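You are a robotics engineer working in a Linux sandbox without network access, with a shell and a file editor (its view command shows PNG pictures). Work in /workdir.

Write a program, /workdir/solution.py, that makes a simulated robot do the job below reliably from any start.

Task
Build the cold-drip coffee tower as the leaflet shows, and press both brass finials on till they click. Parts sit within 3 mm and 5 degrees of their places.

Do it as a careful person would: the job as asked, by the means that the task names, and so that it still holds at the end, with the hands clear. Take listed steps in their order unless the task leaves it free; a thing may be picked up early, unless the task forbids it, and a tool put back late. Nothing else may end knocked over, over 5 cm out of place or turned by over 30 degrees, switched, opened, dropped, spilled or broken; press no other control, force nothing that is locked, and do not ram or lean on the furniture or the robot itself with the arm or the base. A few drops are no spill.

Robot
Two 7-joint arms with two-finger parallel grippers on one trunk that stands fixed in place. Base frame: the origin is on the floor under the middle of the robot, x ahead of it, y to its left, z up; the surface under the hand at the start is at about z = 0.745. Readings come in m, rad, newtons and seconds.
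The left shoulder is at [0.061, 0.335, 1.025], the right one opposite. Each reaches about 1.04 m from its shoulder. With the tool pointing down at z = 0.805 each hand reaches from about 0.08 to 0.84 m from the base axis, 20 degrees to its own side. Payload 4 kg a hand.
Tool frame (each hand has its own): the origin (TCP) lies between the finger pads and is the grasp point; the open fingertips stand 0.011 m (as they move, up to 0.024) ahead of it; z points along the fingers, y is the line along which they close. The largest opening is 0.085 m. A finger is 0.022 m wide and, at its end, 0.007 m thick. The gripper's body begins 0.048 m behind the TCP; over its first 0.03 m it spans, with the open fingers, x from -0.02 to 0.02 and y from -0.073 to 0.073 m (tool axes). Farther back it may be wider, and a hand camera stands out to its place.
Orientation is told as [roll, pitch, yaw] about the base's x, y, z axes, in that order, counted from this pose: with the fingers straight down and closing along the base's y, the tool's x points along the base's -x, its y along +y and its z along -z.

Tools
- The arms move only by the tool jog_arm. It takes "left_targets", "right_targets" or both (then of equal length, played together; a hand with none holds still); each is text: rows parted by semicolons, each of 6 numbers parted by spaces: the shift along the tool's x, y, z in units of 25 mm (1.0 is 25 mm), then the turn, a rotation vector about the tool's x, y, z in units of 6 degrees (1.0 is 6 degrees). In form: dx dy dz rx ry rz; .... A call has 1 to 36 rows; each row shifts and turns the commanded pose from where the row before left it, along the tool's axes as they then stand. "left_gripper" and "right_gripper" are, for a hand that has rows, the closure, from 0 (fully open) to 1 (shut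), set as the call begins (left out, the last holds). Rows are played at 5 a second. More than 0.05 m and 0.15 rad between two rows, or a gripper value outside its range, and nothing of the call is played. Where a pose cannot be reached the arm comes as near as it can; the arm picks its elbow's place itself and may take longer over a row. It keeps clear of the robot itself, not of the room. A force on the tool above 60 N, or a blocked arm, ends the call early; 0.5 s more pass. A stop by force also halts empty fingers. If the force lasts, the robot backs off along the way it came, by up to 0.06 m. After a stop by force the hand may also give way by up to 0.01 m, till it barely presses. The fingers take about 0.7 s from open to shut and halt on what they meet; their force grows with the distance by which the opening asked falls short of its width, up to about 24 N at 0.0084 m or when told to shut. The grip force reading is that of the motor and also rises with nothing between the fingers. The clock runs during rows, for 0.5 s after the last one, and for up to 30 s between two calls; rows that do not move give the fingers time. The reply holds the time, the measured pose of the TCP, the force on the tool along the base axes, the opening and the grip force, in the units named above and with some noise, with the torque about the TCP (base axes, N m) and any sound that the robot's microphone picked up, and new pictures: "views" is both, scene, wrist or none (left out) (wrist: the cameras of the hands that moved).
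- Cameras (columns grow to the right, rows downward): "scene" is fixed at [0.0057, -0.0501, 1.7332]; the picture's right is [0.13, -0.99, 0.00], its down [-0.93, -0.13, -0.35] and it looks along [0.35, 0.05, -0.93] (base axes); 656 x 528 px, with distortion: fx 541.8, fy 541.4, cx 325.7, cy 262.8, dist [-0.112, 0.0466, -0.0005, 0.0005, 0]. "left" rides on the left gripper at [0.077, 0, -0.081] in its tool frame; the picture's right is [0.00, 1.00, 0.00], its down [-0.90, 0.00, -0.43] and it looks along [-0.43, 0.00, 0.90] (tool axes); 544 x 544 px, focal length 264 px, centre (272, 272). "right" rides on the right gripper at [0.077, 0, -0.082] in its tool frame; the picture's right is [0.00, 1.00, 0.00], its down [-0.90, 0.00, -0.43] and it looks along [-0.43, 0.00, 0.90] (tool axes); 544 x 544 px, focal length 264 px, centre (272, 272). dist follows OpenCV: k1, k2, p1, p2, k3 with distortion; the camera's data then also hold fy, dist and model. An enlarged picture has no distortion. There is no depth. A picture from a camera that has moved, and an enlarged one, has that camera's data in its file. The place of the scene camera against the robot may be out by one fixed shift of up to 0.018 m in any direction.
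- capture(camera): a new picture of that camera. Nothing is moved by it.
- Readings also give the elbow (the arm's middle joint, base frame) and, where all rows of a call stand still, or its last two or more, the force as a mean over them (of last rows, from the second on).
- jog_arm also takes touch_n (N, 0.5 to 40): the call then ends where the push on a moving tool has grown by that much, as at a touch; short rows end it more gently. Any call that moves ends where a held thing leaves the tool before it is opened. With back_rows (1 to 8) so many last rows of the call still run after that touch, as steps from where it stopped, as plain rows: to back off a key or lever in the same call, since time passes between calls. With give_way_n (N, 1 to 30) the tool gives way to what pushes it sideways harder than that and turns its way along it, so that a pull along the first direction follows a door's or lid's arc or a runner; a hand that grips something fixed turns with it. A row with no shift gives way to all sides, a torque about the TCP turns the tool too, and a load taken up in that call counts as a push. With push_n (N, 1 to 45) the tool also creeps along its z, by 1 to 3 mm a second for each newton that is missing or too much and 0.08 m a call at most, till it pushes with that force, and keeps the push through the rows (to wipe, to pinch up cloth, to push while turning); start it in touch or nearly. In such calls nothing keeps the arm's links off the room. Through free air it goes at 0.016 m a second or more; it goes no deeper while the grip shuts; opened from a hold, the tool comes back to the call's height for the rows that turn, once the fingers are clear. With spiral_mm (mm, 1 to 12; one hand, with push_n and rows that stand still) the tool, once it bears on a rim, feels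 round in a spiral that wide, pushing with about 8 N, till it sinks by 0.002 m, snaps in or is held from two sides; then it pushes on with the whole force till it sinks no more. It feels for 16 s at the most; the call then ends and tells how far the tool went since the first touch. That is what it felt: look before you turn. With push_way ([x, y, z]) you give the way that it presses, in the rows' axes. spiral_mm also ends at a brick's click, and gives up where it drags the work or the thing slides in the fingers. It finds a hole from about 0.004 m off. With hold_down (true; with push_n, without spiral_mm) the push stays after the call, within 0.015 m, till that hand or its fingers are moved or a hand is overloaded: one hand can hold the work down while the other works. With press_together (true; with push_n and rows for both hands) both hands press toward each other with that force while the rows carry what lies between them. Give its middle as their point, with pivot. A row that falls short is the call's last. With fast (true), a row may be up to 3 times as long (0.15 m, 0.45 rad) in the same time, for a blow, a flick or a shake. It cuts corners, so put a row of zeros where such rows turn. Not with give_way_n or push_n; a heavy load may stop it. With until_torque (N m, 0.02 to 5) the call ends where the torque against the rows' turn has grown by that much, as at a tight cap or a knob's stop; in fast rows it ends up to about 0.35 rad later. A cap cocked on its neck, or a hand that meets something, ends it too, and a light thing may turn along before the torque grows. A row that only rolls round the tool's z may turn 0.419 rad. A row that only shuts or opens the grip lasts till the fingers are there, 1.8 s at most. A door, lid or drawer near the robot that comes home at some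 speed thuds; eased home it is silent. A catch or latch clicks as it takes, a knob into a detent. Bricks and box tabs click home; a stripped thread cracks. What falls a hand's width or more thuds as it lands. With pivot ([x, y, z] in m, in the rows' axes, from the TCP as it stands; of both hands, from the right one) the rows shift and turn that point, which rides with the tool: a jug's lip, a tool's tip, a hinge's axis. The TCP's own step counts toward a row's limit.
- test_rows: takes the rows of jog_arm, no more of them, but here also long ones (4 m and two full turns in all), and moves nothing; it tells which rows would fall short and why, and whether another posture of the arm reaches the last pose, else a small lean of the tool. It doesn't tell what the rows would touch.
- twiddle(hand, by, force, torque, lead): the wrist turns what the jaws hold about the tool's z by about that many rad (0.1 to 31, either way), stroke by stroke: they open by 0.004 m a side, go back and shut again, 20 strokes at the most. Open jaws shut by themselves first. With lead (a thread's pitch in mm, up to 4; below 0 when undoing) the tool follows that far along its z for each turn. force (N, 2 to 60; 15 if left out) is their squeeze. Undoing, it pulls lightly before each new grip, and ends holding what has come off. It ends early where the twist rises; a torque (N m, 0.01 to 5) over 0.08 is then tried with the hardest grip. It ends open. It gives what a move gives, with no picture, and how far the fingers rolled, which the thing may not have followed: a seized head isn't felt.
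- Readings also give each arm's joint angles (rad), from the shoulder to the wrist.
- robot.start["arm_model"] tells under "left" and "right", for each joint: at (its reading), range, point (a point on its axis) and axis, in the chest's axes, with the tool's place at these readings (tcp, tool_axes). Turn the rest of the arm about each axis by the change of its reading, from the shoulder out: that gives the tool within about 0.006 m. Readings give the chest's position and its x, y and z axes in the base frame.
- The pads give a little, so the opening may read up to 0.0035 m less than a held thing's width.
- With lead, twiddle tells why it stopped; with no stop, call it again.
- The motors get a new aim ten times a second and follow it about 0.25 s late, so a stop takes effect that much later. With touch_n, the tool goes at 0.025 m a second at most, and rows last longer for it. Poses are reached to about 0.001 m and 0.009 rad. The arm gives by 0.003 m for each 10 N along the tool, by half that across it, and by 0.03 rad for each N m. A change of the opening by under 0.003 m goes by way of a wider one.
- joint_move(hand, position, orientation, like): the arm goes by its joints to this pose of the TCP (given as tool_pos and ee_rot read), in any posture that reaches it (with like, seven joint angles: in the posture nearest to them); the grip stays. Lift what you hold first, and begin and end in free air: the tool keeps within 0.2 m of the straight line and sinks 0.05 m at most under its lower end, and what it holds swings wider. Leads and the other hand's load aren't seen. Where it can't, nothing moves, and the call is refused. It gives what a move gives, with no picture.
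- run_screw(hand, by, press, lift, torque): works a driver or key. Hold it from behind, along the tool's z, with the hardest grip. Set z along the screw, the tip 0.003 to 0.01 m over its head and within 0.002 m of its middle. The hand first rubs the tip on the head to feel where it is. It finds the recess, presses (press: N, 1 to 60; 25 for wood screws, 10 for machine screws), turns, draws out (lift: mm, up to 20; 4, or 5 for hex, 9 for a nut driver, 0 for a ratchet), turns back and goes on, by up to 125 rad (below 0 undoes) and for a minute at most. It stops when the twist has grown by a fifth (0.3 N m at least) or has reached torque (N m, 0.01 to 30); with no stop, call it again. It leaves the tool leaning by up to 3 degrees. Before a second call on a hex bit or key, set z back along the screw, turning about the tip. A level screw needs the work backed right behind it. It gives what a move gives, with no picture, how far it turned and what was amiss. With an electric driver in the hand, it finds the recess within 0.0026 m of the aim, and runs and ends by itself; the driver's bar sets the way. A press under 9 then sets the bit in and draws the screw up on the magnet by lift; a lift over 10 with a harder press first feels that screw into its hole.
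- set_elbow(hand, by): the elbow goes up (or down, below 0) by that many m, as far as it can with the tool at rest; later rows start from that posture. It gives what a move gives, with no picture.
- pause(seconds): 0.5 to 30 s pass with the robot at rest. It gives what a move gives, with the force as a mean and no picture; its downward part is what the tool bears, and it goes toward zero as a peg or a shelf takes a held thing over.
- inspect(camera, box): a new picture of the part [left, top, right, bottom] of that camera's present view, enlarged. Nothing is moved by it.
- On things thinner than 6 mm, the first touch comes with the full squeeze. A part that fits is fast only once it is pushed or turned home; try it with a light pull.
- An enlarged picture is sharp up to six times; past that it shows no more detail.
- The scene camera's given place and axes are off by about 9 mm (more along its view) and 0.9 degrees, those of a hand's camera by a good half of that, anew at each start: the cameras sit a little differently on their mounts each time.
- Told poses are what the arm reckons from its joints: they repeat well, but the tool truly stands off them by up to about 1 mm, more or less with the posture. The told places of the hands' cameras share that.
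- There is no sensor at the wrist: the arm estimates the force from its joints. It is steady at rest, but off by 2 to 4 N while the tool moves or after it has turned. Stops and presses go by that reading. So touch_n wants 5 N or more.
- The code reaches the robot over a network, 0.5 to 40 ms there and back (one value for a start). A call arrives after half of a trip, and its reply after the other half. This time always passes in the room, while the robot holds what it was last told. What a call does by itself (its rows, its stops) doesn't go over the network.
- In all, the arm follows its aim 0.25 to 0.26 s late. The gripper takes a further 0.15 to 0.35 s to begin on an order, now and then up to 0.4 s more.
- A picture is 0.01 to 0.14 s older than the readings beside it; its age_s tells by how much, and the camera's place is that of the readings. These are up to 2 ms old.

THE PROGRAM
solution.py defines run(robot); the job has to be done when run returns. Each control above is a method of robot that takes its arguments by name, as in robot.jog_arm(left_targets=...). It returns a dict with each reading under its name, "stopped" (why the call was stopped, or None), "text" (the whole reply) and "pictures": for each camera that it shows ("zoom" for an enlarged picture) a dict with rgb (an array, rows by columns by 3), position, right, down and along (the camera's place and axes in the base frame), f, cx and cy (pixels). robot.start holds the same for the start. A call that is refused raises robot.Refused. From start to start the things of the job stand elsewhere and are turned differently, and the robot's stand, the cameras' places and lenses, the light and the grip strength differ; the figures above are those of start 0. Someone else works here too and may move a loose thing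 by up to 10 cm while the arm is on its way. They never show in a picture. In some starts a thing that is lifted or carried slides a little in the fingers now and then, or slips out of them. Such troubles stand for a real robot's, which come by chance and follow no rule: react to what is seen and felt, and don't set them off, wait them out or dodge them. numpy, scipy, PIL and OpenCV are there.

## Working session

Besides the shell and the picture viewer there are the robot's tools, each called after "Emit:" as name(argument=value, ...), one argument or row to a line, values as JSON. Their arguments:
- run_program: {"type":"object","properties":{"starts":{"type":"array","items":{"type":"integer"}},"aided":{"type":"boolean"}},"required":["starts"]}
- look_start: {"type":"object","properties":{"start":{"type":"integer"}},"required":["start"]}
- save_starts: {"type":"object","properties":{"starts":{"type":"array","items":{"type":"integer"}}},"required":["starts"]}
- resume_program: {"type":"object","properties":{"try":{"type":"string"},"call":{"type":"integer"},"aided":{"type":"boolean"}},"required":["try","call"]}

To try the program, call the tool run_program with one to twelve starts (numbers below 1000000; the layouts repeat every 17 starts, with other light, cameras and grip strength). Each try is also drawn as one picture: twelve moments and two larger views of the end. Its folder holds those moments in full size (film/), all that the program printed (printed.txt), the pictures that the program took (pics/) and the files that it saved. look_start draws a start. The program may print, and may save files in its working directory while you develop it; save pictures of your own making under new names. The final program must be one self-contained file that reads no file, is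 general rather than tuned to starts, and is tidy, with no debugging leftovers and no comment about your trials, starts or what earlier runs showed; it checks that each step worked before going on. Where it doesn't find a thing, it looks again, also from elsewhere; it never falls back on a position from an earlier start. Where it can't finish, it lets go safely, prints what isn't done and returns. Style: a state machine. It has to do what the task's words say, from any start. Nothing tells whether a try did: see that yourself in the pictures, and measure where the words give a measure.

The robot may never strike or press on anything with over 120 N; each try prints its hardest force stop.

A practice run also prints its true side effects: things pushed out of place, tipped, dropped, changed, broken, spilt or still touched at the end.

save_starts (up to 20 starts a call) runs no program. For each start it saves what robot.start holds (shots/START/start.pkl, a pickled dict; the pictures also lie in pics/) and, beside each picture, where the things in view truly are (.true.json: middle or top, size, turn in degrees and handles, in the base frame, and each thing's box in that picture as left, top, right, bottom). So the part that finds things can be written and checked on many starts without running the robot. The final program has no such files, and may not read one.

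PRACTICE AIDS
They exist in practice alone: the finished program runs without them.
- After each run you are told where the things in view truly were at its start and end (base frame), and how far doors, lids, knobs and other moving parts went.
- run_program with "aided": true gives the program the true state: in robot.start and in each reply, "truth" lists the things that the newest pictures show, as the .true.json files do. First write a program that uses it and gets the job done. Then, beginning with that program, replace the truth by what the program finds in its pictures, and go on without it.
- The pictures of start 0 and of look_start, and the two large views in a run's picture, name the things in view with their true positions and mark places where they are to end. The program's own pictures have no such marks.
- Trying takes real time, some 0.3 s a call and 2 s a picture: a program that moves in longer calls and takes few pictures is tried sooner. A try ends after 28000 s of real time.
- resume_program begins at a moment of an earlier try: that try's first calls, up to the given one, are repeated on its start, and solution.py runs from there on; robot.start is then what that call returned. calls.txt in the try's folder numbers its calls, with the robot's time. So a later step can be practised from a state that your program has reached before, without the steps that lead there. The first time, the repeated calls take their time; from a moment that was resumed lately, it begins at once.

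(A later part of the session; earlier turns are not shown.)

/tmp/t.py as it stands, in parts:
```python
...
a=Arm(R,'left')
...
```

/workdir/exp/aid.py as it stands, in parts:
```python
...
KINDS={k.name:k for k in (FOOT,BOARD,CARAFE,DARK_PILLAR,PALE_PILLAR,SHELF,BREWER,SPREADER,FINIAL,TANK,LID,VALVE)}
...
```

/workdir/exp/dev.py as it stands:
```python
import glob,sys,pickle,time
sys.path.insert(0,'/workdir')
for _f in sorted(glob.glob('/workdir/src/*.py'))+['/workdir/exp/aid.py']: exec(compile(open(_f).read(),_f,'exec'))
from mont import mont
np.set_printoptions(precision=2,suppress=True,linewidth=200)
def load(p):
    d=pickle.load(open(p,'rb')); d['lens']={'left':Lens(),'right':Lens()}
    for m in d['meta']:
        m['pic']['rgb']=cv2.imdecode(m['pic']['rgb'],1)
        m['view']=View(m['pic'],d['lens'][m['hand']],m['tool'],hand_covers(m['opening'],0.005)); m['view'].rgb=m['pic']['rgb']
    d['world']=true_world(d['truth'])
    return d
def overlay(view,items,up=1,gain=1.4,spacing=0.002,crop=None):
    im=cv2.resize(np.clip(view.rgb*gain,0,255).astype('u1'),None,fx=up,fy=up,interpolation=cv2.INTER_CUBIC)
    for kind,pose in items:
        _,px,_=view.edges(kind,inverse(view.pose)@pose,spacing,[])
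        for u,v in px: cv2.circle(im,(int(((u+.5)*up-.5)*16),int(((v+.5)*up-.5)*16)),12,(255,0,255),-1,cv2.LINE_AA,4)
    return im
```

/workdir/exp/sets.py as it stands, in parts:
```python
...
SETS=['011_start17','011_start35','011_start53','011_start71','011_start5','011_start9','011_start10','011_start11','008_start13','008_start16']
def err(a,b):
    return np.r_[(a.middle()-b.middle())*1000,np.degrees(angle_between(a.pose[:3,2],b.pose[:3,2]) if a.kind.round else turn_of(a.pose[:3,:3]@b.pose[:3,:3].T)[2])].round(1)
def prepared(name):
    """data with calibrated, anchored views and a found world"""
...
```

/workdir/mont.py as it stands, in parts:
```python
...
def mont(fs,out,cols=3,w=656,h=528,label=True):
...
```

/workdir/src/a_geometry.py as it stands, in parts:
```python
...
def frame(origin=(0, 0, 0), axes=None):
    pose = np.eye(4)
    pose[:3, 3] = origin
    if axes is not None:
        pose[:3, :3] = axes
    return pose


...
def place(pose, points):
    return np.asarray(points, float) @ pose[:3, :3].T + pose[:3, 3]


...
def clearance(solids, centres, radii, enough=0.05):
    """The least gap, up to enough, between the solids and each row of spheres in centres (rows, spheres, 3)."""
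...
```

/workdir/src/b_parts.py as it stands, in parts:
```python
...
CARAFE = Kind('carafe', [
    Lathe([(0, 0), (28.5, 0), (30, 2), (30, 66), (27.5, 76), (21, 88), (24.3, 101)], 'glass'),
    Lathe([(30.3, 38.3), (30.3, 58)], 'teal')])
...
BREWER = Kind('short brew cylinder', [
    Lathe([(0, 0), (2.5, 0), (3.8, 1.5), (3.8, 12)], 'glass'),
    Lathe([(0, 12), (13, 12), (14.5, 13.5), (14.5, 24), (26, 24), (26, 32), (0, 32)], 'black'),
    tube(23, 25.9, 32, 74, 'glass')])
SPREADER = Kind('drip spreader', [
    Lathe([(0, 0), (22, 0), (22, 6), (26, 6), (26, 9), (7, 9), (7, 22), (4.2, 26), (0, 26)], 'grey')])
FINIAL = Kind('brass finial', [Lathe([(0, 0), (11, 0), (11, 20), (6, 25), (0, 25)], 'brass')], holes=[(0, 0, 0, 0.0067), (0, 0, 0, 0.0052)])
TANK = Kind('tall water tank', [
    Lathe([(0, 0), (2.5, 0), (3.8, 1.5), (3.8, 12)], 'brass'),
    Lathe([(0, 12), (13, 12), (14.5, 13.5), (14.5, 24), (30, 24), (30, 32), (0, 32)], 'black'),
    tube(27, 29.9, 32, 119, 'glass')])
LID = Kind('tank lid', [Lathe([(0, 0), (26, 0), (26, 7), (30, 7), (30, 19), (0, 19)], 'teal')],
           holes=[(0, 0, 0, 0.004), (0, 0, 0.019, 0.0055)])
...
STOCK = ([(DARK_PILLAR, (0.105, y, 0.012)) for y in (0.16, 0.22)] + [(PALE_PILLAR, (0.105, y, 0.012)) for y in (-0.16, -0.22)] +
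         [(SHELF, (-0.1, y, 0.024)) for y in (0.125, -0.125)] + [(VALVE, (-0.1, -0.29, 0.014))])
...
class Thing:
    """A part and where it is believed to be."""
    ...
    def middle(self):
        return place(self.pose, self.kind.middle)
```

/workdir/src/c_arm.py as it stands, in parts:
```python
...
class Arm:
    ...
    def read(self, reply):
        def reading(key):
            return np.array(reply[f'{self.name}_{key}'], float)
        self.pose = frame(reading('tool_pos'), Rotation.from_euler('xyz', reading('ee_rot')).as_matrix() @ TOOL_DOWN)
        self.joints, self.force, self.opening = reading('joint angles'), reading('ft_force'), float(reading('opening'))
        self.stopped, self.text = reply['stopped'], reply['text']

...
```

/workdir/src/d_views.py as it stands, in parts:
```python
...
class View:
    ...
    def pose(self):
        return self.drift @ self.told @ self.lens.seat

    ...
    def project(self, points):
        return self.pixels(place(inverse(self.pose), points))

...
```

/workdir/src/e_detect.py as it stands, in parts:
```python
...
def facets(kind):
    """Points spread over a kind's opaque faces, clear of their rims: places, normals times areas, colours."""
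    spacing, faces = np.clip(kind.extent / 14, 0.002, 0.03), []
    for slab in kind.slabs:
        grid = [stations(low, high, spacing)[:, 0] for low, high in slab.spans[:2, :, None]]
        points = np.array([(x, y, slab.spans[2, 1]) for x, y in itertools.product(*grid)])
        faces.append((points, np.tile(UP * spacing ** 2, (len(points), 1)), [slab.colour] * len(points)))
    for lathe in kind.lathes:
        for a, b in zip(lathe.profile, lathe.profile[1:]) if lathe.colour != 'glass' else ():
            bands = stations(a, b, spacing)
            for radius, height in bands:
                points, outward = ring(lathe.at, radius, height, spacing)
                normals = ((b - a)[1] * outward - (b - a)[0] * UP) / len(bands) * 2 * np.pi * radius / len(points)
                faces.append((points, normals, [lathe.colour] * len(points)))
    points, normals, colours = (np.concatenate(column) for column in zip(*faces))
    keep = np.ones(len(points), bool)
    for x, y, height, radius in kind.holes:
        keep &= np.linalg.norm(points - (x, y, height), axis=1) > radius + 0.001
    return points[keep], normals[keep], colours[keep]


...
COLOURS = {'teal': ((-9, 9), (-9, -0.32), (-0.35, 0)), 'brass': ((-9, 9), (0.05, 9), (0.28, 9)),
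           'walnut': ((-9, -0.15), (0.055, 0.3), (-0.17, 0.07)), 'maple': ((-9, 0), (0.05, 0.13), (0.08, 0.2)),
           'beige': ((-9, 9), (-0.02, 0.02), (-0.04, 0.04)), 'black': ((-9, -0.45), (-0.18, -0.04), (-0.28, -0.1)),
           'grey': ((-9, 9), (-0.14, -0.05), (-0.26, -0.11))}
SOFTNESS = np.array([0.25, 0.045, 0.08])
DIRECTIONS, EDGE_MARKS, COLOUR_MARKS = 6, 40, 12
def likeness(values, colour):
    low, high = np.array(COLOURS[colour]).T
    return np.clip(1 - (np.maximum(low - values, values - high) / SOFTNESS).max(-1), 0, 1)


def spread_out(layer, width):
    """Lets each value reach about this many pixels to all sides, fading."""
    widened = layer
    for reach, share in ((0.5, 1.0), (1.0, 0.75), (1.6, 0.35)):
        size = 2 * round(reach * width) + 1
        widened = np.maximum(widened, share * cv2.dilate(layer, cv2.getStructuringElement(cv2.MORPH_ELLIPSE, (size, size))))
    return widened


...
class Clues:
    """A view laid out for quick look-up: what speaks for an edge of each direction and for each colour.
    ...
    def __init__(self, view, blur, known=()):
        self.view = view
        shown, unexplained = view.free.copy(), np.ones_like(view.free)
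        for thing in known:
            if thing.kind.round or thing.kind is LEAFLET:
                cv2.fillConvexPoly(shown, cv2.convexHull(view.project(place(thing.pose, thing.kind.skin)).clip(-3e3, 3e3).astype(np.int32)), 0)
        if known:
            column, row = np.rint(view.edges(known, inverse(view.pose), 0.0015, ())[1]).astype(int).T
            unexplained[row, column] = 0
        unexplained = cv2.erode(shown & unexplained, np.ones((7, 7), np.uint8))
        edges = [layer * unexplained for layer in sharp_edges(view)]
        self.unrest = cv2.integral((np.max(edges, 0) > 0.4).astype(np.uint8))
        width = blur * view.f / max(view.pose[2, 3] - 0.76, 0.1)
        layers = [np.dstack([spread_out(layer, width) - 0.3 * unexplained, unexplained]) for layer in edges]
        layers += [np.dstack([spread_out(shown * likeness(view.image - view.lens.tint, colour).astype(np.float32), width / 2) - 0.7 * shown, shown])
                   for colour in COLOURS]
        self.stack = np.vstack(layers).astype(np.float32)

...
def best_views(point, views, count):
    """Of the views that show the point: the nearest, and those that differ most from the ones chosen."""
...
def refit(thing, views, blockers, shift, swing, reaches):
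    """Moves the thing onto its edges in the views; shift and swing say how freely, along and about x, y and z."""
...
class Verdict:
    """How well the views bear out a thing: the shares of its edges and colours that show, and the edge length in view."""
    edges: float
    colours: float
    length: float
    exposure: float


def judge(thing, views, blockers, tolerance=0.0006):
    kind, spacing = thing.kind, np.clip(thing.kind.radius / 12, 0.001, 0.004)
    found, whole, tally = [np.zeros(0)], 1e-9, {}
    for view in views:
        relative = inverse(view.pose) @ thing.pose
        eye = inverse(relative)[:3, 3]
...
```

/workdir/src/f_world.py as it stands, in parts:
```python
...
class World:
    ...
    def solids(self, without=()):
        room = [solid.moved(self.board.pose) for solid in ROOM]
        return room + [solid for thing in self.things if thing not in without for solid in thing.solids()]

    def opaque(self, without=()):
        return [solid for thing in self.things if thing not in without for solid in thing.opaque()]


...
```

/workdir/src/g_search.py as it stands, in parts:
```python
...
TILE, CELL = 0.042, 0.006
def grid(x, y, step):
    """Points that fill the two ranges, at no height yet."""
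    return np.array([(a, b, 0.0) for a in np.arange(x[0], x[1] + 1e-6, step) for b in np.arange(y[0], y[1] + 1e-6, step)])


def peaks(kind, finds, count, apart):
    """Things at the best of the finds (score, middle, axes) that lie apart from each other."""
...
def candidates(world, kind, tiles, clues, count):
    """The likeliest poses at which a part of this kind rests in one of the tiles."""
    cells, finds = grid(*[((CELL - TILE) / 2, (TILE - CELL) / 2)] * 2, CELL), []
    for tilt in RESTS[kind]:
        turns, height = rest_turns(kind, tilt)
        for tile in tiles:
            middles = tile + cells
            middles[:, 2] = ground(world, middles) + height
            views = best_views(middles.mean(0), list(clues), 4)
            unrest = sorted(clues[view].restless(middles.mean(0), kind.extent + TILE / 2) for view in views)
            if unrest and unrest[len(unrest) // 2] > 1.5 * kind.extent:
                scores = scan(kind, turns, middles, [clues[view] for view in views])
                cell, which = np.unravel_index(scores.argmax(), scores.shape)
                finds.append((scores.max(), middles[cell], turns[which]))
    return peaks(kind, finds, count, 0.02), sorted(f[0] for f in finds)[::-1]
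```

```bash
cd /workdir && cat > /tmp/f7.py <<'E'
exec(open('/workdir/exp/sets.py').read())
for name in [SETS[int(i)] for i in sys.argv[1:]]:
    d=prepared(name); W=d['world']; w=d['found']
    V=[m['view'] for m in d['meta'] if m['label']!='calib']
    for kind,at in STOCK:
        t=Thing(kind,w.board.pose@frame(at)); views=best_views(t.middle(),V,5)
        refit(t,views,w.opaque(),(0.003,0.003,0.0005),0.03,(0.003,0.002,0.001,0.0006)); w.things.append(t)
    t0=time.time(); clues={v:Clues(v,0.004,w.things) for v in V}; print(name,'clues %.1f'%(time.time()-t0))
    tiles=place(w.board.pose,grid((-0.18,0.42),(-0.6,0.6),TILE))
    for kind in (CARAFE,BREWER,TANK,SPREADER,LID,FINIAL):
        t0=time.time(); C,S=candidates(w,kind,tiles,clues,6); t1=time.time()
        out=[]
        for t in C:
            views=best_views(t.middle(),V,4)
            refit(t,views,w.opaque(),0.005,0.12,(0.004,0.002,0.001,0.0007)); j=judge(t,views,w.opaque(),0.0008)
            tr=min([x for x in W.things if x.kind is kind] or [W.foot],key=lambda x:np.linalg.norm(x.middle()-t.middle())); e=err(t,tr)
            out.append('%s%.2f/%.2f'%('*' if np.linalg.norm(e[:3])<6 else '~' if np.linalg.norm(e[:3])<30 else '',j.edges,j.colours)+(str(e) if np.linalg.norm(e[:3])<6 else ''))
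        print('  %-12s'%kind.name[-12:],len(S),np.array(S[:4]),'%.1f+%.1f'%(t1-t0,time.time()-t1),*out)
E
python /tmp/f7.py 0 5 6 8 9
```

```text
011_start17 clues 4.8
  carafe       978 [0.17 0.15 0.14 0.14] 4.6+0.6 0.31/0.82 *0.56/0.95[0.9 2.5 2.2 0.4] 0.36/0.02 0.41/0.05 0.23/0.04 0.36/0.03
  rew cylinder 1192 [0.25 0.22 0.22 0.19] 7.0+0.6 *0.60/0.35[0.5 2.9 0.3 0.5] 0.33/0.37 0.35/0.22 0.32/0.41 0.54/0.28 0.41/0.39
  l water tank 1016 [0.19 0.16 0.15 0.15] 5.0+0.7 0.53/0.31 0.36/0.25 *0.56/0.45[1.1 1.9 1.  0.3] 0.36/0.02 0.39/0.50 0.29/0.78
  rip spreader 783 [0.45 0.45 0.44 0.43] 3.5+0.5 0.54/0.97 0.40/0.98 0.35/0.98 0.32/0.98 0.38/0.97 0.48/0.95
  tank lid     835 [0.42 0.38 0.36 0.31] 3.5+0.4 *0.67/0.99[2.  1.4 0.7 2.5] ~0.48/0.99 0.24/0.02 0.49/0.02 0.32/0.02 0.42/0.02
  brass finial 706 [0.4  0.39 0.34 0.31] 3.7+0.7 ~0.48/0.66 *0.62/0.77[1.9 2.2 0.4 1.6] 0.49/0.03 *0.45/0.57[  2.4   2.1   3.  176.4] ~0.54/0.67 *0.61/0.79[1.8 1.8 1.7 0.8]
011_start9 clues 4.6
  carafe       923 [0.17 0.17 0.15 0.13] 5.1+0.8 0.40/0.04 *0.56/0.95[-0.2  1.4  3.1  0.7] 0.34/0.04 0.35/0.02 0.24/0.95 *0.42/0.87[  0.    0.9  -1.3 174.2]
  rew cylinder 1129 [0.32 0.23 0.21 0.19] 8.8+0.8 *0.62/0.56[0.5 1.8 0.7 0.1] 0.40/0.94 0.31/0.21 0.35/0.97 0.34/0.91 *0.41/0.58[-1.6 -0.9 -4.7 31.2]
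  l water tank 964 [0.28 0.22 0.18 0.17] 6.1+0.8 *0.60/0.87[ 0.7 -0.5  1.1  1.5] 0.31/0.84 0.39/0.15 0.37/0.15 0.46/0.50 0.30/0.65
  rip spreader 726 [0.51 0.46 0.4  0.4 ] 3.0+0.5 0.50/0.98 *0.82/0.99[0.1 1.6 2.9 1.5] ~0.50/0.94 0.60/0.97 *0.50/0.97[  0.3   2.1  -5.2 138.2] 0.46/0.98
  tank lid     769 [0.43 0.39 0.2  0.2 ] 3.2+0.4 *0.65/0.99[ 0.2 -0.6 -1.2  2.7] ~0.48/0.99 0.51/0.02 ~0.20/0.92 0.33/0.02 0.33/0.02
  brass finial 699 [0.51 0.36 0.35 0.35] 2.6+0.4 *0.70/0.72[ -0.6   0.4   0.3 175.7] 0.59/0.04 *0.56/0.88[0.2 0.3 0.9 2.9] *0.51/0.72[ 0.5  0.6  1.  87.4] *0.50/0.80[  0.1   1.    1.1 179. ] *0.44/0.74[ 1.3 -1.7 -4.7 90.2]
011_start10 clues 4.0
  carafe       947 [0.32 0.21 0.13 0.11] 4.6+0.4 *0.54/0.98[-0.1  1.4  0.1  1.1] *0.41/0.98[  0.1  -0.2  -0.5 175.4] 0.62/0.50 0.40/0.50 0.35/0.02 0.35/0.19
  rew cylinder 1162 [0.23 0.21 0.21 0.2 ] 6.3+0.7 *0.56/0.43[-0.2  0.4  0.3  0.2] 0.41/0.94 0.26/0.16 0.40/0.98 0.32/0.82 0.29/0.38
  l water tank 984 [0.27 0.15 0.14 0.13] 4.7+0.5 *0.55/0.83[ -1.6  -1.5   1.  179.2] 0.22/0.67 0.34/0.72 0.44/0.60 0.38/0.96 0.89/0.50
  rip spreader 754 [0.4  0.38 0.38 0.36] 3.0+0.5 0.31/0.97 0.35/0.98 0.56/0.98 *0.67/0.97[-0.3 -0.2  1.4  1.7] 0.47/0.98 0.47/0.97
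  tank lid     794 [0.37 0.32 0.24 0.19] 3.4+0.5 *0.62/0.97[-0.  -0.7  0.9  1.1] *0.47/0.97[ -0.2  -0.9   4.3 163.3] 0.47/0.77 0.38/0.02 0.43/0.02 0.42/0.02
  brass finial 687 [0.4  0.37 0.36 0.35] 2.6+0.5 0.60/0.05 *0.55/0.82[-0.5 -0.1  1.4  0.3] *0.47/0.71[ -0.5   0.    1.8 179.3] *0.53/0.81[ 0.1 -0.2  1.6  1.1] *0.43/0.70[ 1.1 -2.9 -4.5 90.8] 0.49/0.04
008_start13 clues 4.3
  carafe       903 [0.28 0.23 0.18 0.17] 4.1+0.5 0.62/0.50 0.45/0.26 0.44/0.02 0.34/0.03 0.41/0.02 0.54/0.50
  rew cylinder 1096 [0.31 0.22 0.2  0.19] 6.4+0.5 0.80/0.50 0.32/0.11 0.42/0.02 0.40/0.94 0.41/0.97 0.41/0.87
  l water tank 947 [0.25 0.24 0.19 0.18] 4.7+0.7 0.79/0.50 0.35/0.02 0.26/0.01 0.33/0.73 0.24/0.02 0.27/0.05
  rip spreader 704 [0.46 0.46 0.43 0.41] 2.9+0.5 0.40/0.98 0.30/0.98 0.31/0.93 0.22/0.97 0.29/0.97 0.42/0.96
  tank lid     747 [0.39 0.35 0.34 0.33] 3.1+0.4 ~0.58/0.97 *0.44/0.97[ -0.5  -1.9   1.  164.4] 0.70/0.03 ~0.26/0.90 ~0.30/0.90 0.31/0.02
  brass finial 666 [0.45 0.36 0.32 0.31] 2.3+0.5 *0.52/0.73[-0.1  0.7 -1.8  1.6] *0.58/0.81[ 0.5  0.1 -0.6  2.1] *0.53/0.82[  0.4   0.5   2.8 174.5] *0.44/0.69[-2.  -1.6 -0.4 88.8] *0.43/0.71[ 2.4  1.2 -5.2 89.2] *0.41/0.61[  0.5  -0.6   0.9 179.3]
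008_start16 clues 3.6
  carafe       908 [0.19 0.14 0.14 0.12] 4.6+0.5 0.27/0.92 0.29/0.50 0.32/0.06 0.43/0.50 *0.50/0.76[-0.3  0.6  3.2  0.4] 0.37/0.16
  rew cylinder 1122 [0.28 0.24 0.23 0.22] 6.7+0.5 *0.48/0.86[  0.4   0.1   1.3 179.9] 0.44/0.96 0.41/0.71 0.35/0.76 0.29/0.95 0.44/0.46
  l water tank 951 [0.33 0.14 0.13 0.13] 4.5+0.6 *0.69/0.90[-0.4 -1.1  2.3  1.5] 0.30/0.81 0.38/0.66 0.27/0.82 0.30/0.32 0.33/0.81
  rip spreader 708 [0.36 0.35 0.34 0.34] 3.0+0.6 0.35/0.98 0.36/0.95 0.33/0.94 0.29/0.98 *0.52/0.98[0.4 0.8 1.2 2.4] *0.36/0.97[  0.1   0.9  -4.6 148.7]
  tank lid     760 [0.42 0.39 0.26 0.24] 3.4+0.5 *0.68/0.98[-2.1 -1.3 -4.9 19.6] *0.52/0.98[ -1.5  -2.    2.4 159. ] ~0.29/0.92 ~0.30/0.89 ~0.28/0.88 0.43/0.03
  brass finial 630 [0.41 0.38 0.35 0.31] 2.8+0.5 *0.70/0.74[  0.6  -0.3  -0.8 165.8] *0.62/0.88[-0.8  0.8  0.4  4.1] *0.53/0.80[ -0.5  -0.    0.1 179.5] *0.58/0.76[ 2.5  0.6 -5.3 86.6] *0.41/0.82[ -0.7   0.2  -2.5 104.8] *0.62/0.81[-2.3 -0.4 -5.3 91.6]
```

```bash
cd /workdir && cat > /tmp/f8.py <<'E'
exec(open('/workdir/exp/sets.py').read())
name=SETS[int(sys.argv[1])]
d=prepared(name); W=d['world']; w=d['found']
V=[m['view'] for m in d['meta'] if m['label']!='calib']
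for kind,at in STOCK:
    t=Thing(kind,w.board.pose@frame(at)); views=best_views(t.middle(),V,5)
    refit(t,views,w.opaque(),(0.003,0.003,0.0005),0.03,(0.003,0.002,0.001,0.0006)); w.things.append(t)
clues={v:Clues(v,0.004,w.things) for v in V}
tiles=place(w.board.pose,grid((-0.18,0.42),(-0.6,0.6),TILE))
C=candidates(w,SPREADER,tiles,clues,6)[0]+candidates(w,CARAFE,tiles,clues,6)[0]
ims=[]
for v in V:
    im=overlay(v,[(t.kind,t.pose) for t in C],gain=1.3)
    u=clues[v].unrest; u=u[1:,1:]-u[:-1,1:]-u[1:,:-1]+u[:-1,:-1]
    im[u>0]=(0,255,0); ims.append(im)
mont(ims,'/tmp/m.png',4,500,500)
E
python /tmp/f8.py 0
```

```text
(no output)
```

View /tmp/m.png

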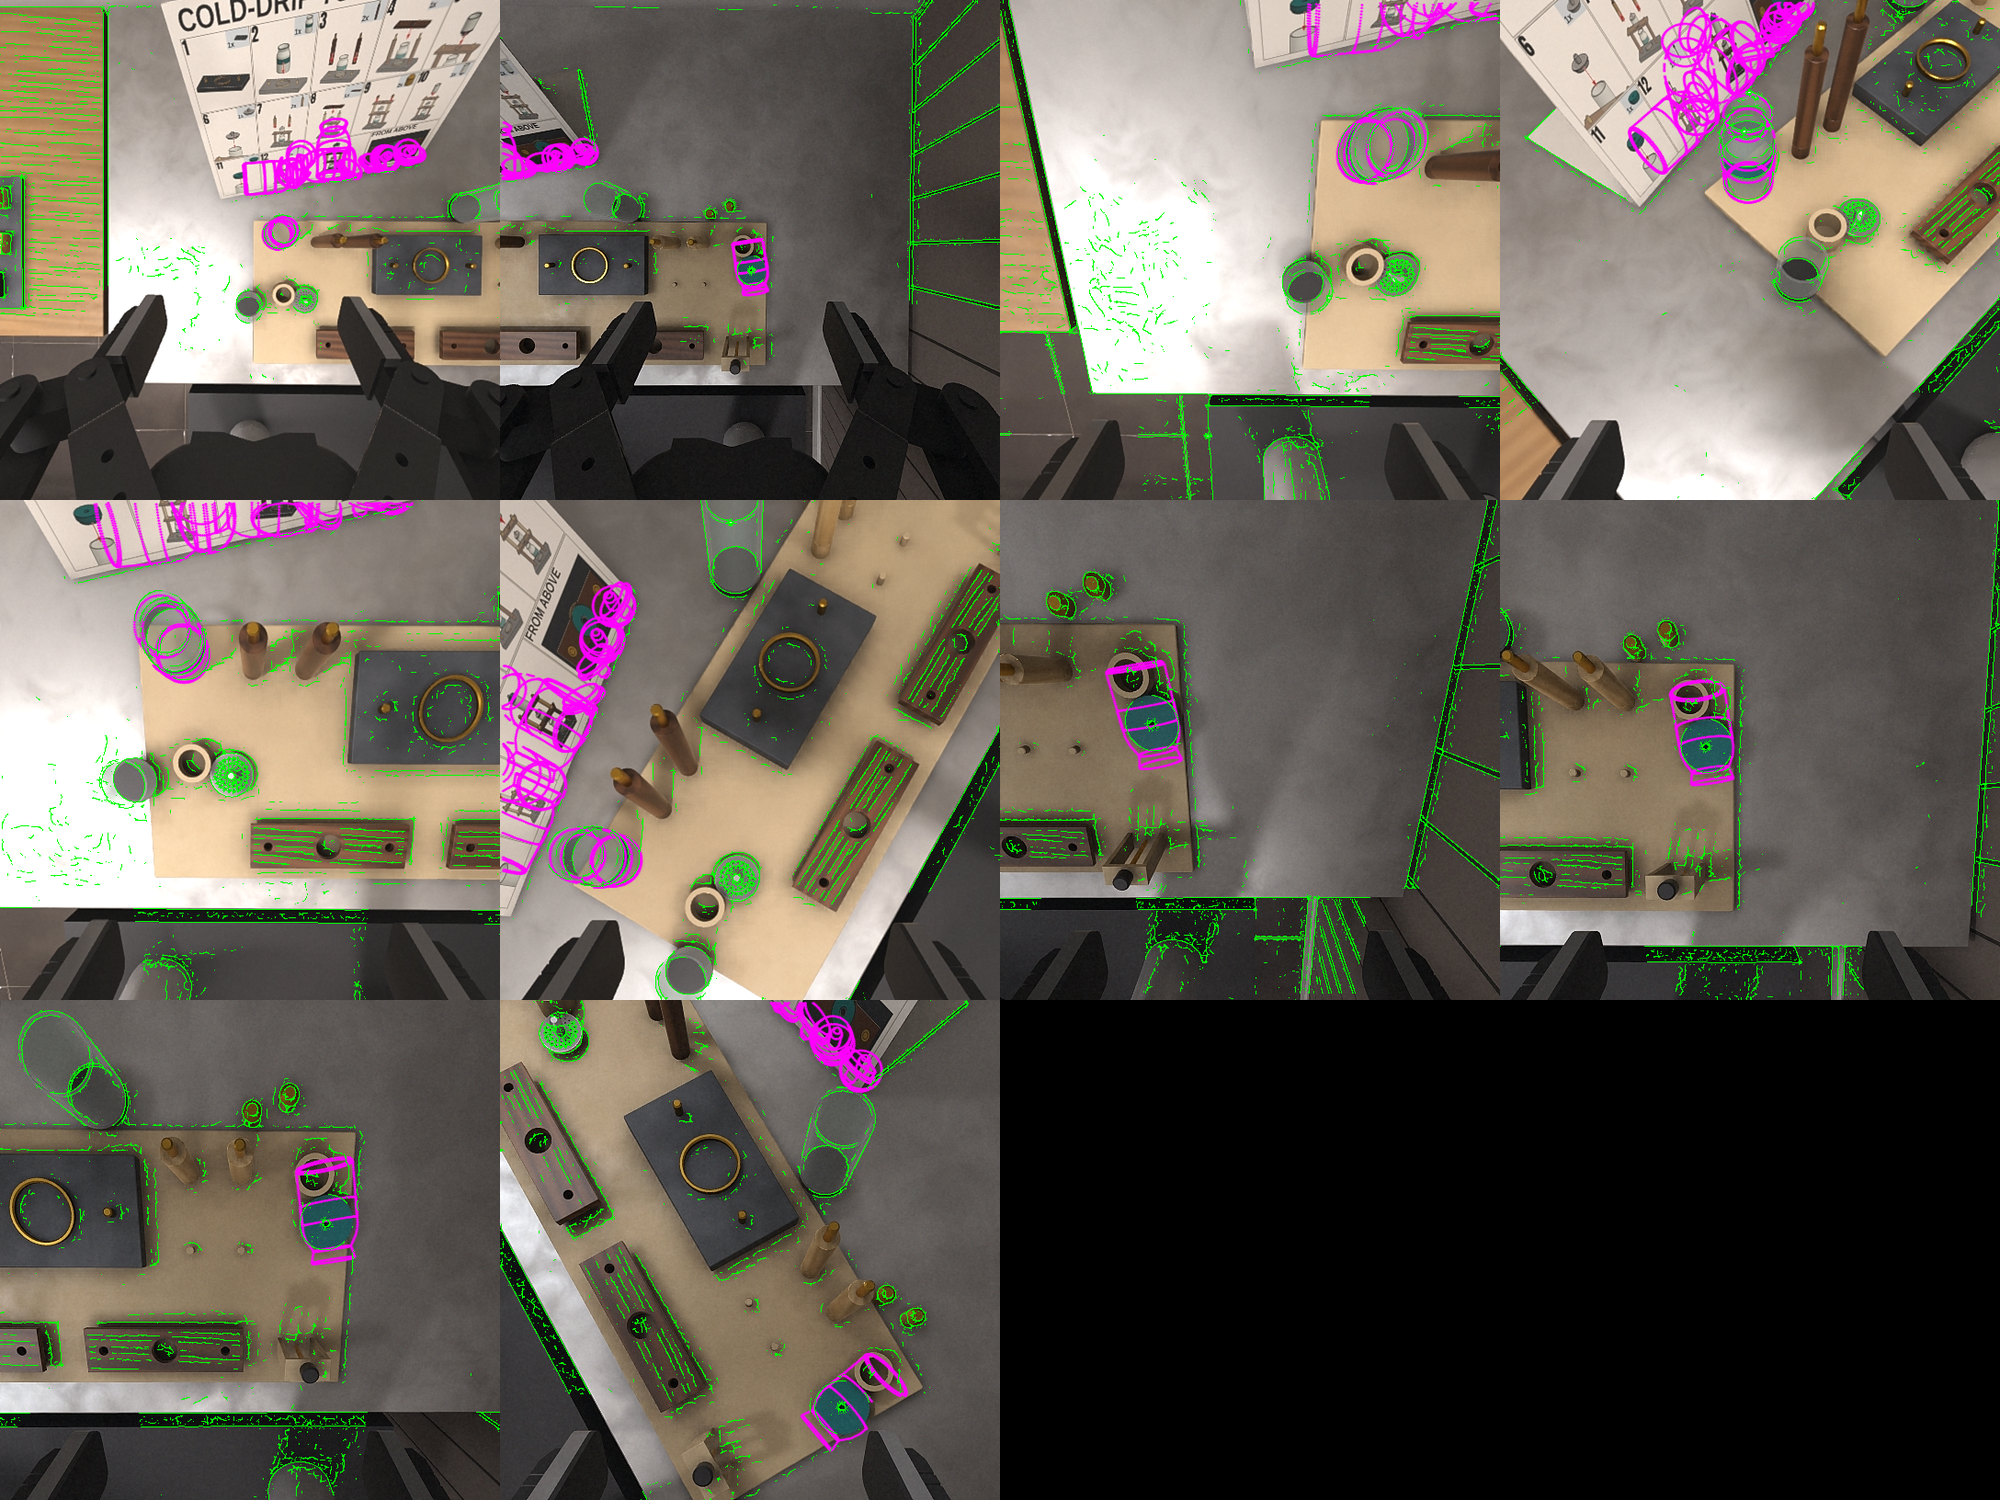

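```bash
cd /workdir && python - <<'E'
s=open('src/e_detect.py').read()
s=s.replace("np.dstack([spread_out(layer, width) - 0.3 * unexplained, unexplained])","np.dstack([(spread_out(layer, width) - 0.3) * unexplained, unexplained])")
s=s.replace("""        layers += [np.dstack([spread_out(shown * likeness(view.image - view.lens.tint, colour).astype(np.float32), width / 2) - 0.7 * shown, shown])
                   for colour in COLOURS]
""","""        for colour in COLOURS:
            alike = shown * likeness(view.image - view.lens.tint, colour)
            layers.append(np.dstack([(spread_out(alike, width / 2) - 0.7) * shown, shown]))
""")
s=s.replace("""    low, high = np.array(COLOURS[colour]).T
    return np.clip(1 - (np.maximum(low - values, values - high) / SOFTNESS).max(-1), 0, 1)
""","""    beyond = [np.maximum(low - channel, channel - high) / softness
              for channel, (low, high), softness in zip(np.moveaxis(values, -1, 0), COLOURS[colour], SOFTNESS)]
    return np.clip(1 - np.maximum.reduce(beyond), 0, 1).astype(np.float32)
""")
s=s.replace("SOFTNESS = np.array([0.25, 0.045, 0.08])","SOFTNESS = (0.25, 0.045, 0.08)")
s=s.replace("cv2.getStructuringElement(cv2.MORPH_ELLIPSE, (size, size))","cv2.getStructuringElement(cv2.MORPH_ELLIPSE, (size, size))")
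open('src/e_detect.py','w').write(s)
s=open('src/g_search.py').read()
s=s.replace("unrest[len(unrest) // 2] > 1.5 * kind.extent","unrest[len(unrest) // 2] > 4 * kind.extent")
open('src/g_search.py','w').write(s)
E
python /tmp/f7.py 0 5 6 8 9
```

```text
011_start17 clues 2.5
  carafe       860 [0.14 0.13 0.09 0.08] 4.1+0.7 0.31/0.82 *0.56/0.95[0.9 2.5 2.2 0.4] 0.20/0.93 0.36/0.50 *0.39/0.96[  0.7   3.3  -0.4 174. ] 0.18/0.86
  rew cylinder 1020 [0.19 0.12 0.12 0.12] 7.2+0.7 *0.60/0.35[0.5 2.9 0.3 0.5] 0.40/0.69 0.32/0.95 0.31/0.97 0.24/0.81 0.35/0.96
  l water tank 889 [0.14 0.1  0.1  0.09] 5.5+0.5 *0.56/0.45[1.1 1.9 1.  0.3] 0.32/0.77 0.27/0.82 0.00/0.50 0.28/0.77 0.29/0.78
  rip spreader 583 [0.37 0.33 0.33 0.29] 2.4+0.6 *0.64/0.92[0.9 2.5 1.6 0.6] 0.56/0.99 0.43/0.99 *0.38/0.86[  1.9   2.9  -3.5 141.2] ~0.48/0.91 0.38/0.97
  tank lid     640 [0.39 0.34 0.33 0.29] 2.9+0.4 *0.67/0.99[2.  1.4 0.7 2.5] ~0.48/0.99 ~0.24/0.91 ~0.23/0.92 ~0.28/0.89 ~0.24/0.91
  brass finial 558 [0.37 0.3  0.3  0.29] 2.7+0.5 *0.62/0.77[1.9 2.2 0.4 1.6] *0.45/0.57[  2.4   2.1   3.  176.4] ~0.54/0.67 *0.61/0.79[1.8 1.8 1.7 0.8] ~0.56/0.66 *0.44/0.61[  1.2   1.5   2.1 176.5]
011_start9 clues 3.3
  carafe       779 [0.16 0.11 0.1  0.04] 5.1+0.7 *0.56/0.95[-0.2  1.4  3.1  0.7] *0.42/0.87[  0.    0.9  -1.3 174.2] 0.24/0.95 0.37/0.03 0.34/0.11 0.30/0.02
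  rew cylinder 929 [0.28 0.23 0.18 0.17] 6.2+1.0 *0.62/0.56[0.5 1.8 0.7 0.1] 0.40/0.94 0.29/0.83 0.36/0.97 ~0.40/0.58 0.43/0.92
  l water tank 836 [0.28 0.22 0.14 0.11] 4.3+0.8 *0.60/0.87[ 0.7 -0.5  1.1  1.5] 0.32/0.77 0.32/0.50 0.37/0.74 0.31/0.67 0.27/0.67
  rip spreader 625 [0.45 0.39 0.39 0.36] 2.6+0.5 *0.82/0.99[0.1 1.6 2.9 1.5] ~0.50/0.94 *0.50/0.97[  0.3   2.1  -5.2 138.2] 0.62/0.97 0.61/0.97 0.31/0.86
  tank lid     651 [0.39 0.36 0.16 0.11] 2.8+0.4 *0.65/0.99[ 0.2 -0.6 -1.2  2.7] ~0.48/0.99 ~0.41/0.96 ~0.20/0.89 0.64/0.01 0.49/0.01
  brass finial 572 [0.38 0.32 0.32 0.31] 2.1+0.4 *0.70/0.72[ -0.6   0.4   0.3 175.7] *0.56/0.88[0.2 0.3 0.9 2.9] *0.51/0.72[ 0.5  0.6  1.  87.4] *0.50/0.80[  0.1   1.    1.  178.9] *0.44/0.74[ 1.3 -1.7 -4.7 90.2] *0.37/0.58[-0.   2.3 -5.2 94.1]
011_start10 clues 2.1
  carafe       731 [0.32 0.21 0.06 0.02] 3.8+0.7 *0.54/0.98[-0.1  1.4  0.1  1.1] *0.41/0.98[  0.1  -0.2  -0.5 175.4] 0.15/0.90 0.14/0.85 0.30/0.93 0.00/0.50
  rew cylinder 894 [0.19 0.17 0.13 0.13] 5.3+0.6 0.41/0.94 *0.56/0.43[-0.2  0.4  0.3  0.2] 0.37/0.94 0.29/0.91 0.31/0.82 0.27/0.86
  l water tank 792 [0.27 0.13 0.12 0.11] 3.9+0.8 *0.55/0.83[ -1.6  -1.5   1.  179.2] 0.22/0.67 0.30/0.61 0.23/0.67 0.47/0.94 0.44/0.60
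  rip spreader 516 [0.36 0.32 0.3  0.28] 3.8+0.5 *0.67/0.97[-0.3 -0.2  1.4  1.7] ~0.49/0.98 ~0.42/0.93 0.54/0.98 0.56/0.98 0.33/0.74
  tank lid     562 [0.37 0.31 0.24 0.19] 2.3+0.4 *0.62/0.97[-0.  -0.7  0.9  1.1] *0.47/0.97[ -0.2  -0.9   4.3 163.3] 0.47/0.77 ~0.31/0.91 ~0.24/0.79 ~0.22/0.67
  brass finial 484 [0.37 0.36 0.35 0.31] 2.1+0.6 *0.55/0.82[-0.5 -0.1  1.4  0.3] *0.47/0.71[ -0.5   0.    1.8 179.3] *0.53/0.81[ 0.1 -0.2  1.6  1.1] *0.43/0.70[ 1.1 -2.9 -4.5 90.8] *0.46/0.71[ 1.2  1.3 -3.4 93.2] *0.40/0.72[  0.2   0.4  -1.1 175.9]
008_start13 clues 2.1
  carafe       727 [0.16 0.06 0.06 0.06] 3.5+0.7 0.61/0.50 0.17/0.92 0.17/0.91 0.17/0.81 0.35/0.03 0.36/0.50
  rew cylinder 881 [0.15 0.14 0.14 0.13] 6.3+0.6 0.41/0.87 0.41/0.97 0.35/0.83 0.40/0.96 *0.53/0.31[-0.6  0.9 -0.6  0.9] 0.36/0.91
  l water tank 760 [0.13 0.12 0.09 0.09] 3.8+1.0 0.33/0.75 0.29/0.97 *0.50/0.34[-0.2 -0.5  0.5  0.4] 0.31/0.77 0.32/0.75 0.29/0.70
  rip spreader 519 [0.37 0.37 0.33 0.32] 3.8+0.8 0.52/0.99 *0.67/0.97[-0.1  0.7  1.3  1.3] 0.52/0.99 ~0.52/0.98 *0.37/0.95[ -0.1   0.9  -4.5 139.7] ~0.40/0.95
  tank lid     560 [0.35 0.32 0.31 0.3 ] 2.6+0.5 ~0.58/0.97 *0.44/0.97[ -0.5  -1.9   1.  164.4] ~0.30/0.90 ~0.24/0.93 ~0.24/0.91 0.54/0.01
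  brass finial 515 [0.39 0.35 0.3  0.3 ] 2.1+0.5 *0.52/0.73[-0.1  0.7 -1.8  1.6] *0.58/0.81[ 0.5  0.1 -0.6  2.1] *0.44/0.69[-2.  -1.6 -0.4 88.8] *0.53/0.82[  0.4   0.5   2.8 174.5] *0.41/0.61[  0.5  -0.6   0.9 179.3] *0.47/0.69[ 2.1  1.2 -4.5 92.4]
008_start16 clues 2.3
  carafe       746 [0.16 0.12 0.12 0.09] 4.4+0.7 0.27/0.92 0.22/0.78 0.43/0.50 *0.50/0.76[-0.3  0.6  3.2  0.4] 0.34/0.27 0.23/0.92
  rew cylinder 880 [0.28 0.24 0.14 0.14] 6.5+0.7 *0.48/0.86[  0.4   0.1   1.3 179.9] 0.44/0.96 0.27/0.88 0.32/0.97 0.29/0.67 0.34/0.96
  l water tank 792 [0.33 0.12 0.11 0.11] 4.6+0.8 *0.69/0.90[-0.4 -1.1  2.3  1.5] 0.38/0.66 0.30/0.81 0.33/0.81 0.29/0.80 0.30/0.78
  rip spreader 520 [0.26 0.26 0.22 0.22] 2.5+0.7 0.35/0.85 *0.53/0.98[0.6 1.  0.4 4.8] *0.36/0.97[  0.1   0.9  -4.6 148.7] 0.33/0.67 ~0.41/0.94 0.40/0.72
  tank lid     562 [0.39 0.33 0.24 0.22] 2.8+0.7 *0.68/0.98[-2.1 -1.3 -4.9 19.6] *0.52/0.98[ -1.6  -2.    2.3 158.9] ~0.29/0.92 ~0.30/0.89 ~0.24/0.85 ~0.24/0.75
  brass finial 478 [0.4  0.38 0.35 0.31] 3.1+0.7 *0.68/0.78[-1.9  0.2 -2.   0.7] *0.62/0.88[-0.8  0.8  0.4  4.1] *0.53/0.80[ -0.5  -0.    0.1 179.5] *0.58/0.76[ 2.5  0.6 -5.3 86.6] *0.41/0.82[ -0.7   0.2  -2.5 104.8] *0.62/0.81[-2.3 -0.4 -5.3 91.6]
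```

```bash
cd /workdir && python - <<'E'
s=open('src/e_detect.py').read()
s=s.replace("""                faces.append((points, normals, [lathe.colour] * len(points)))
""","""                under_glass = a[0] > b[0] and any(other.colour == 'glass' for other in kind.lathes)
                faces.append((points, normals, ['grey' if under_glass else lathe.colour] * len(points)))
""")
open('src/e_detect.py','w').write(s)
s=open('src/g_search.py').read()
s=s.replace("    return peaks(kind, finds, count, 0.02), sorted(f[0] for f in finds)[::-1]\n","""    return peaks(kind, finds, count, 0.02)


def overlap(thing, solids):
    \"\"\"How deep the thing would stand in the solids.\"\"\"
    points = place(thing.pose, np.vstack([thing.kind.skin, thing.kind.middle + 0.6 * (thing.kind.skin - thing.kind.middle)]))
    return -clearance(solids, points[None], np.zeros(len(points)))[0]


def settle(world, thing, views):
    \"\"\"Fits a loose thing to the views and gives the verdict on it.\"\"\"
    views, blockers = best_views(thing.middle(), views, 5), world.opaque([thing])
    refit(thing, views, blockers, 0.005, 0.12, (0.004, 0.002, 0.001, 0.0007))
    return judge(thing, views, blockers, 0.0008)


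def search(world, kinds, views, tiles):
    \"\"\"Looks in the tiles for one thing of each of the kinds; gives the set that the views bear out best.\"\"\"
    clues, offers = {view: Clues(view, 0.004, world.things) for view in views}, {}
    for kind in dict.fromkeys(kinds):
        tried = [(thing, settle(world, thing, views)) for thing in candidates(world, kind, tiles, clues, 4 + 4 * kinds.count(kind))]
        offers[kind] = [(thing, verdict.merit) for thing, verdict in tried
                        if verdict.merit > 0 and overlap(thing, world.solids()) < 0.005]
    choices = [(0.0, [])]
    for kind in kinds:
        choices += [(total + 0.1 + merit, things + [thing]) for total, things in choices for thing, merit in offers[kind]
                    if all(max(overlap(thing, other.solids()), overlap(other, thing.solids())) < 0.005 for other in things)]
        choices = sorted(choices, key=lambda choice: -choice[0])[:12]
    return choices[0][1], offers
""")
open('src/g_search.py','w').write(s)
s=open('src/e_detect.py').read()
s=s.replace("""    exposure: float

""","""    exposure: float

    @property
    def merit(self):
        \"\"\"Above zero if the thing is borne out.\"\"\"
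        return self.edges - 0.42 - 0.6 * max(0.0, 0.65 - self.colours) - max(0.0, 0.4 - self.exposure)

""")
open('src/e_detect.py','w').write(s)
E
cat > /tmp/f7.py <<'E'
exec(open('/workdir/exp/sets.py').read())
for name in [SETS[int(i)] for i in sys.argv[1:]]:
    d=prepared(name); W=d['world']; w=d['found']
    V=[m['view'] for m in d['meta'] if m['label']!='calib']
    for kind,at in STOCK:
        t=Thing(kind,w.board.pose@frame(at)); views=best_views(t.middle(),V,5)
        refit(t,views,w.opaque(),(0.003,0.003,0.0005),0.03,(0.003,0.002,0.001,0.0006)); w.things.append(t)
    t0=time.time()
    tiles=place(w.board.pose,grid((-0.18,0.42),(-0.6,0.6),TILE))
    T,O=search(w,[LID,FINIAL,FINIAL,CARAFE,BREWER,TANK,SPREADER],V,tiles)
    print(name,'%.1f'%(time.time()-t0),len(T))
    for t in T:
        tr=min([x for x in W.things if x.kind is t.kind] or [W.foot],key=lambda x:np.linalg.norm(x.middle()-t.middle())); e=err(t,tr)
        print('   %-12s'%t.kind.name[-12:],e,'tilt %.0f'%np.degrees(np.arccos(t.pose[2,2])),*['%s%.2f'%('*' if x is t else '~' if np.linalg.norm(x.middle()-t.middle())<0.02 else '',m) for x,m in O[t.kind]])
    pickle.dump([(t.kind.name,t.pose) for t in T],open(f'/tmp/found_{name}.pkl','wb'))
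E
(python /tmp/f7.py 0 1 2 3 4 > /tmp/a.txt & python /tmp/f7.py 5 6 7 8 9 > /tmp/b.txt; wait; cat /tmp/a.txt /tmp/b.txt)
```

```text
011_start17 35.4 7
   tank lid     [2.  1.2 0.5 2.7] tilt 3 *0.26 ~0.05
   brass finial [1.8 1.8 1.4 1. ] tilt 1 0.20 ~0.09 *0.21 ~0.02 ~0.12
   brass finial [1.8 1.8 1.4 1. ] tilt 1 0.20 ~0.09 *0.21 ~0.02 ~0.12
   carafe       [0.8 2.5 2.2 0.4] tilt 0 *0.13
   rew cylinder [0.6 2.9 0.3 0.5] tilt 1 *0.17 ~0.00 0.01
   l water tank [1.2 1.9 0.9 0.3] tilt 0 *0.15
   rip spreader [0.9 2.5 1.6 0.6] tilt 1 *0.24 0.15 0.14
011_start35 36.5 7
   tank lid     [ 1.1 -0.8  0.4  0.5] tilt 1 *0.28 ~0.07
   brass finial [0.  0.4 1.5 0.6] tilt 1 0.13 0.06 0.06 *0.24 ~0.14
   brass finial [0.  0.4 1.5 0.6] tilt 1 0.13 0.06 0.06 *0.24 ~0.14
   carafe       [0.2 0.5 2.6 0.3] tilt 0 *0.07
   rew cylinder [ -0.5   0.7   1.9 179.1] tilt 89 *0.11
   l water tank [ 0.4 -0.   0.7  0.5] tilt 1 *0.14
   rip spreader [0.3 0.4 1.9 2.2] tilt 2 *0.19
011_start53 36.9 7
   tank lid     [ 0.6 -1.1  0.3  1.3] tilt 1 *0.21 ~0.05
   brass finial [-1.   0.6 -1.6  4.9] tilt 87 *0.22 0.14 0.12 0.08 ~0.09
   brass finial [-1.   0.6 -1.6  4.9] tilt 87 *0.22 0.14 0.12 0.08 ~0.09
   carafe       [1.5 0.5 2.8 0.4] tilt 0 *0.14
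   rew cylinder [1.1 0.9 0.9 0.5] tilt 1 *0.16
   l water tank [-0.  -0.3  1.6  0.6] tilt 1 *0.09
   rip spreader [1.2 0.1 1.8 0.5] tilt 0 *0.21 0.16 0.16 0.17 0.17
011_start71 36.2 7
   tank lid     [-1.  -1.4 -0.9  0.9] tilt 1 *0.24 ~0.09 0.02
   brass finial [-0.7  0.2  0.3  3.6] tilt 4 *0.14 ~0.11 0.09 ~0.01
   brass finial [-0.7  0.2  0.3  3.6] tilt 4 *0.14 ~0.11 0.09 ~0.01
   carafe       [ -0.4   1.8   0.2 178.9] tilt 91 *0.03
   rew cylinder [-0.3  0.3  0.3  0.7] tilt 1 *0.09
   l water tank [ 0.2 -0.6  0.1  0.6] tilt 1 *0.12
   rip spreader [-0.   0.2  1.5  1.2] tilt 1 *0.17 0.08 0.08 0.08
011_start5 33.9 7
   tank lid     [-0.8 -2.  -5.1 18.7] tilt 6 *0.21 ~0.06
   brass finial [-0.3 -0.5  0.5  3.9] tilt 4 0.14 *0.21 ~0.21 ~0.00
   brass finial [-0.3 -0.5  0.5  3.9] tilt 4 0.14 *0.21 ~0.21 ~0.00
   carafe       [-0.4  0.8  3.   0.4] tilt 0 *0.18
   rew cylinder [-0.6  0.4  0.4  0.5] tilt 0 *0.17
   l water tank [-0.  -0.6  1.2  0.5] tilt 1 *0.10
   rip spreader [0.  0.1 1.8 1.6] tilt 2 *0.27 0.15 ~0.00 0.14 0.15
011_start9 38.9 7
   tank lid     [ 0.2 -0.6 -1.2  2.7] tilt 3 *0.23 ~0.06
   brass finial [ -0.6   0.4   0.3 175.7] tilt 86 *0.28 0.14 ~0.09 0.09 0.01
   brass finial [ -0.6   0.4   0.3 175.7] tilt 86 *0.28 0.14 ~0.09 0.09 0.01
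   carafe       [-0.1  1.4  2.9  0.6] tilt 1 *0.13
   rew cylinder [0.5 1.7 0.6 0.1] tilt 0 *0.18
   l water tank [ 0.7 -0.5  1.1  1.5] tilt 89 *0.18
   rip spreader [0.1 1.5 3.1 1.9] tilt 2 *0.38 ~0.10 0.20 0.20
011_start10 36.6 7
   tank lid     [-0.1 -0.8  0.9  1.3] tilt 1 *0.20 ~0.05 0.05
   brass finial [-0.7  0.1  1.1  1.7] tilt 2 *0.14 ~0.09 0.10 0.01 ~0.06 0.07
   brass finial [-0.7  0.1  1.1  1.7] tilt 2 *0.14 ~0.09 0.10 0.01 ~0.06 0.07
   carafe       [-0.1  1.4  0.1  1.1] tilt 91 *0.12
   rew cylinder [-0.2  0.4  0.3  0.2] tilt 0 *0.14
   l water tank [ -1.6  -1.5   1.  179.2] tilt 89 *0.13 0.05
   rip spreader [-0.2 -0.2  1.3  1.8] tilt 2 *0.22 0.12 0.14 0.01
011_start11 37.2 7
   tank lid     [-0.1 -1.5  0.4  2.8] tilt 3 *0.25 ~0.06
   brass finial [  0.5  -1.9  -0.6 175.8] tilt 87 0.14 *0.20 0.11 0.17 0.04 ~0.11 0.01 0.01
   brass finial [  0.5  -1.9  -0.6 175.8] tilt 87 0.14 *0.20 0.11 0.17 0.04 ~0.11 0.01 0.01
   carafe       [ 0.5 -0.2  2.5  0.4] tilt 0 *0.10
   rew cylinder [0.6 0.1 1.  0.5] tilt 0 *0.08
   l water tank [-0.2 -1.2  0.5  0.5] tilt 0 *0.18
   rip spreader [ 1.  -0.6  1.9  2.5] tilt 3 *0.16 0.10 0.11 0.10
008_start13 34.3 7
   tank lid     [-0.5 -1.  -6.9 15.1] tilt 7 *0.17 ~0.02
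   brass finial [ 0.6  0.1 -0.6  1.9] tilt 2 0.09 *0.12 0.03 0.11 ~0.04 0.05 0.03
   brass finial [ 0.6  0.1 -0.6  1.9] tilt 2 0.09 *0.12 0.03 0.11 ~0.04 0.05 0.03
   carafe       [-0.7  0.5  1.9  0.4] tilt 0 *0.13
   rew cylinder [-0.6  0.9 -0.6  0.9] tilt 1 *0.11
   l water tank [-0.2 -0.5  0.5  0.4] tilt 0 *0.07
   rip spreader [-0.   0.6  1.3  1.6] tilt 2 0.10 *0.25 0.10 ~0.11 0.07
008_start16 29.7 7
   tank lid     [-2.1 -1.3 -4.9 19.6] tilt 7 *0.26 ~0.10
   brass finial [-1.9  0.2 -2.   0.7] tilt 88 *0.26 0.20 0.12 0.14 0.01 ~0.02
   brass finial [-1.9  0.2 -2.   0.7] tilt 88 *0.26 0.20 0.12 0.14 0.01 ~0.02
   carafe       [-0.1  0.7  3.3  0.3] tilt 0 *0.08
   rew cylinder [  0.4   0.1   1.3 179.9] tilt 90 *0.06 0.02
   l water tank [-0.4 -1.1  2.3  1.5] tilt 89 *0.27
   rip spreader [0.4 0.9 1.4 2.2] tilt 2 *0.12
```

```bash
cd /workdir && python - <<'E'
s=open('src/g_search.py').read()
s=s.replace("""    points = place(thing.pose, np.vstack([thing.kind.skin, thing.kind.middle + 0.6 * (thing.kind.skin - thing.kind.middle)]))
    return -clearance(solids, points[None], np.zeros(len(points)))[0]
""","""    kind = thing.kind
    points = place(thing.pose, np.vstack([kind.middle + share * (kind.skin - kind.middle) for share in (1, 0.6, 0.2)]))
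    return -clearance(solids, points[None], np.zeros(len(points)))[0]
""")
open('src/g_search.py','w').write(s)
E
cat > /tmp/f9.py <<'E'
exec(open('/workdir/exp/sets.py').read())
ims=[]
for name in ('011_start5','008_start13','008_start16'):
    d=prepared(name); W=d['world']
    print(name,[(t['centre'],t['tilt'],t['yaw']) for t in d['truth'] if 'lid' in t['name']])
    T=[Thing(KINDS[n],p) for n,p in pickle.load(open(f'/tmp/found_{name}.pkl','rb'))]
    t=T[0]; V=[m['view'] for m in d['meta']]
    for v in best_views(t.middle(),V,4):
        im=overlay(v,[(t.kind,t.pose)],up=4,spacing=0.004); u,w=(v.project(t.middle())*4).astype(int); r=int(0.06*4*v.f/np.linalg.norm(v.pose[:3,3]-t.middle()))
        ims.append(im[max(0,w-r):w+r,max(0,u-r):u+r])
mont(ims,'/tmp/m.png',4,380,380)
E
python /tmp/f9.py
```

```text
011_start5 [([0.31, -0.447, 0.761], 15, -85.0)]
008_start13 [([0.395, -0.439, 0.762], 19, 44.0)]
008_start16 [([0.306, -0.344, 0.761], 17, -56.0)]
```

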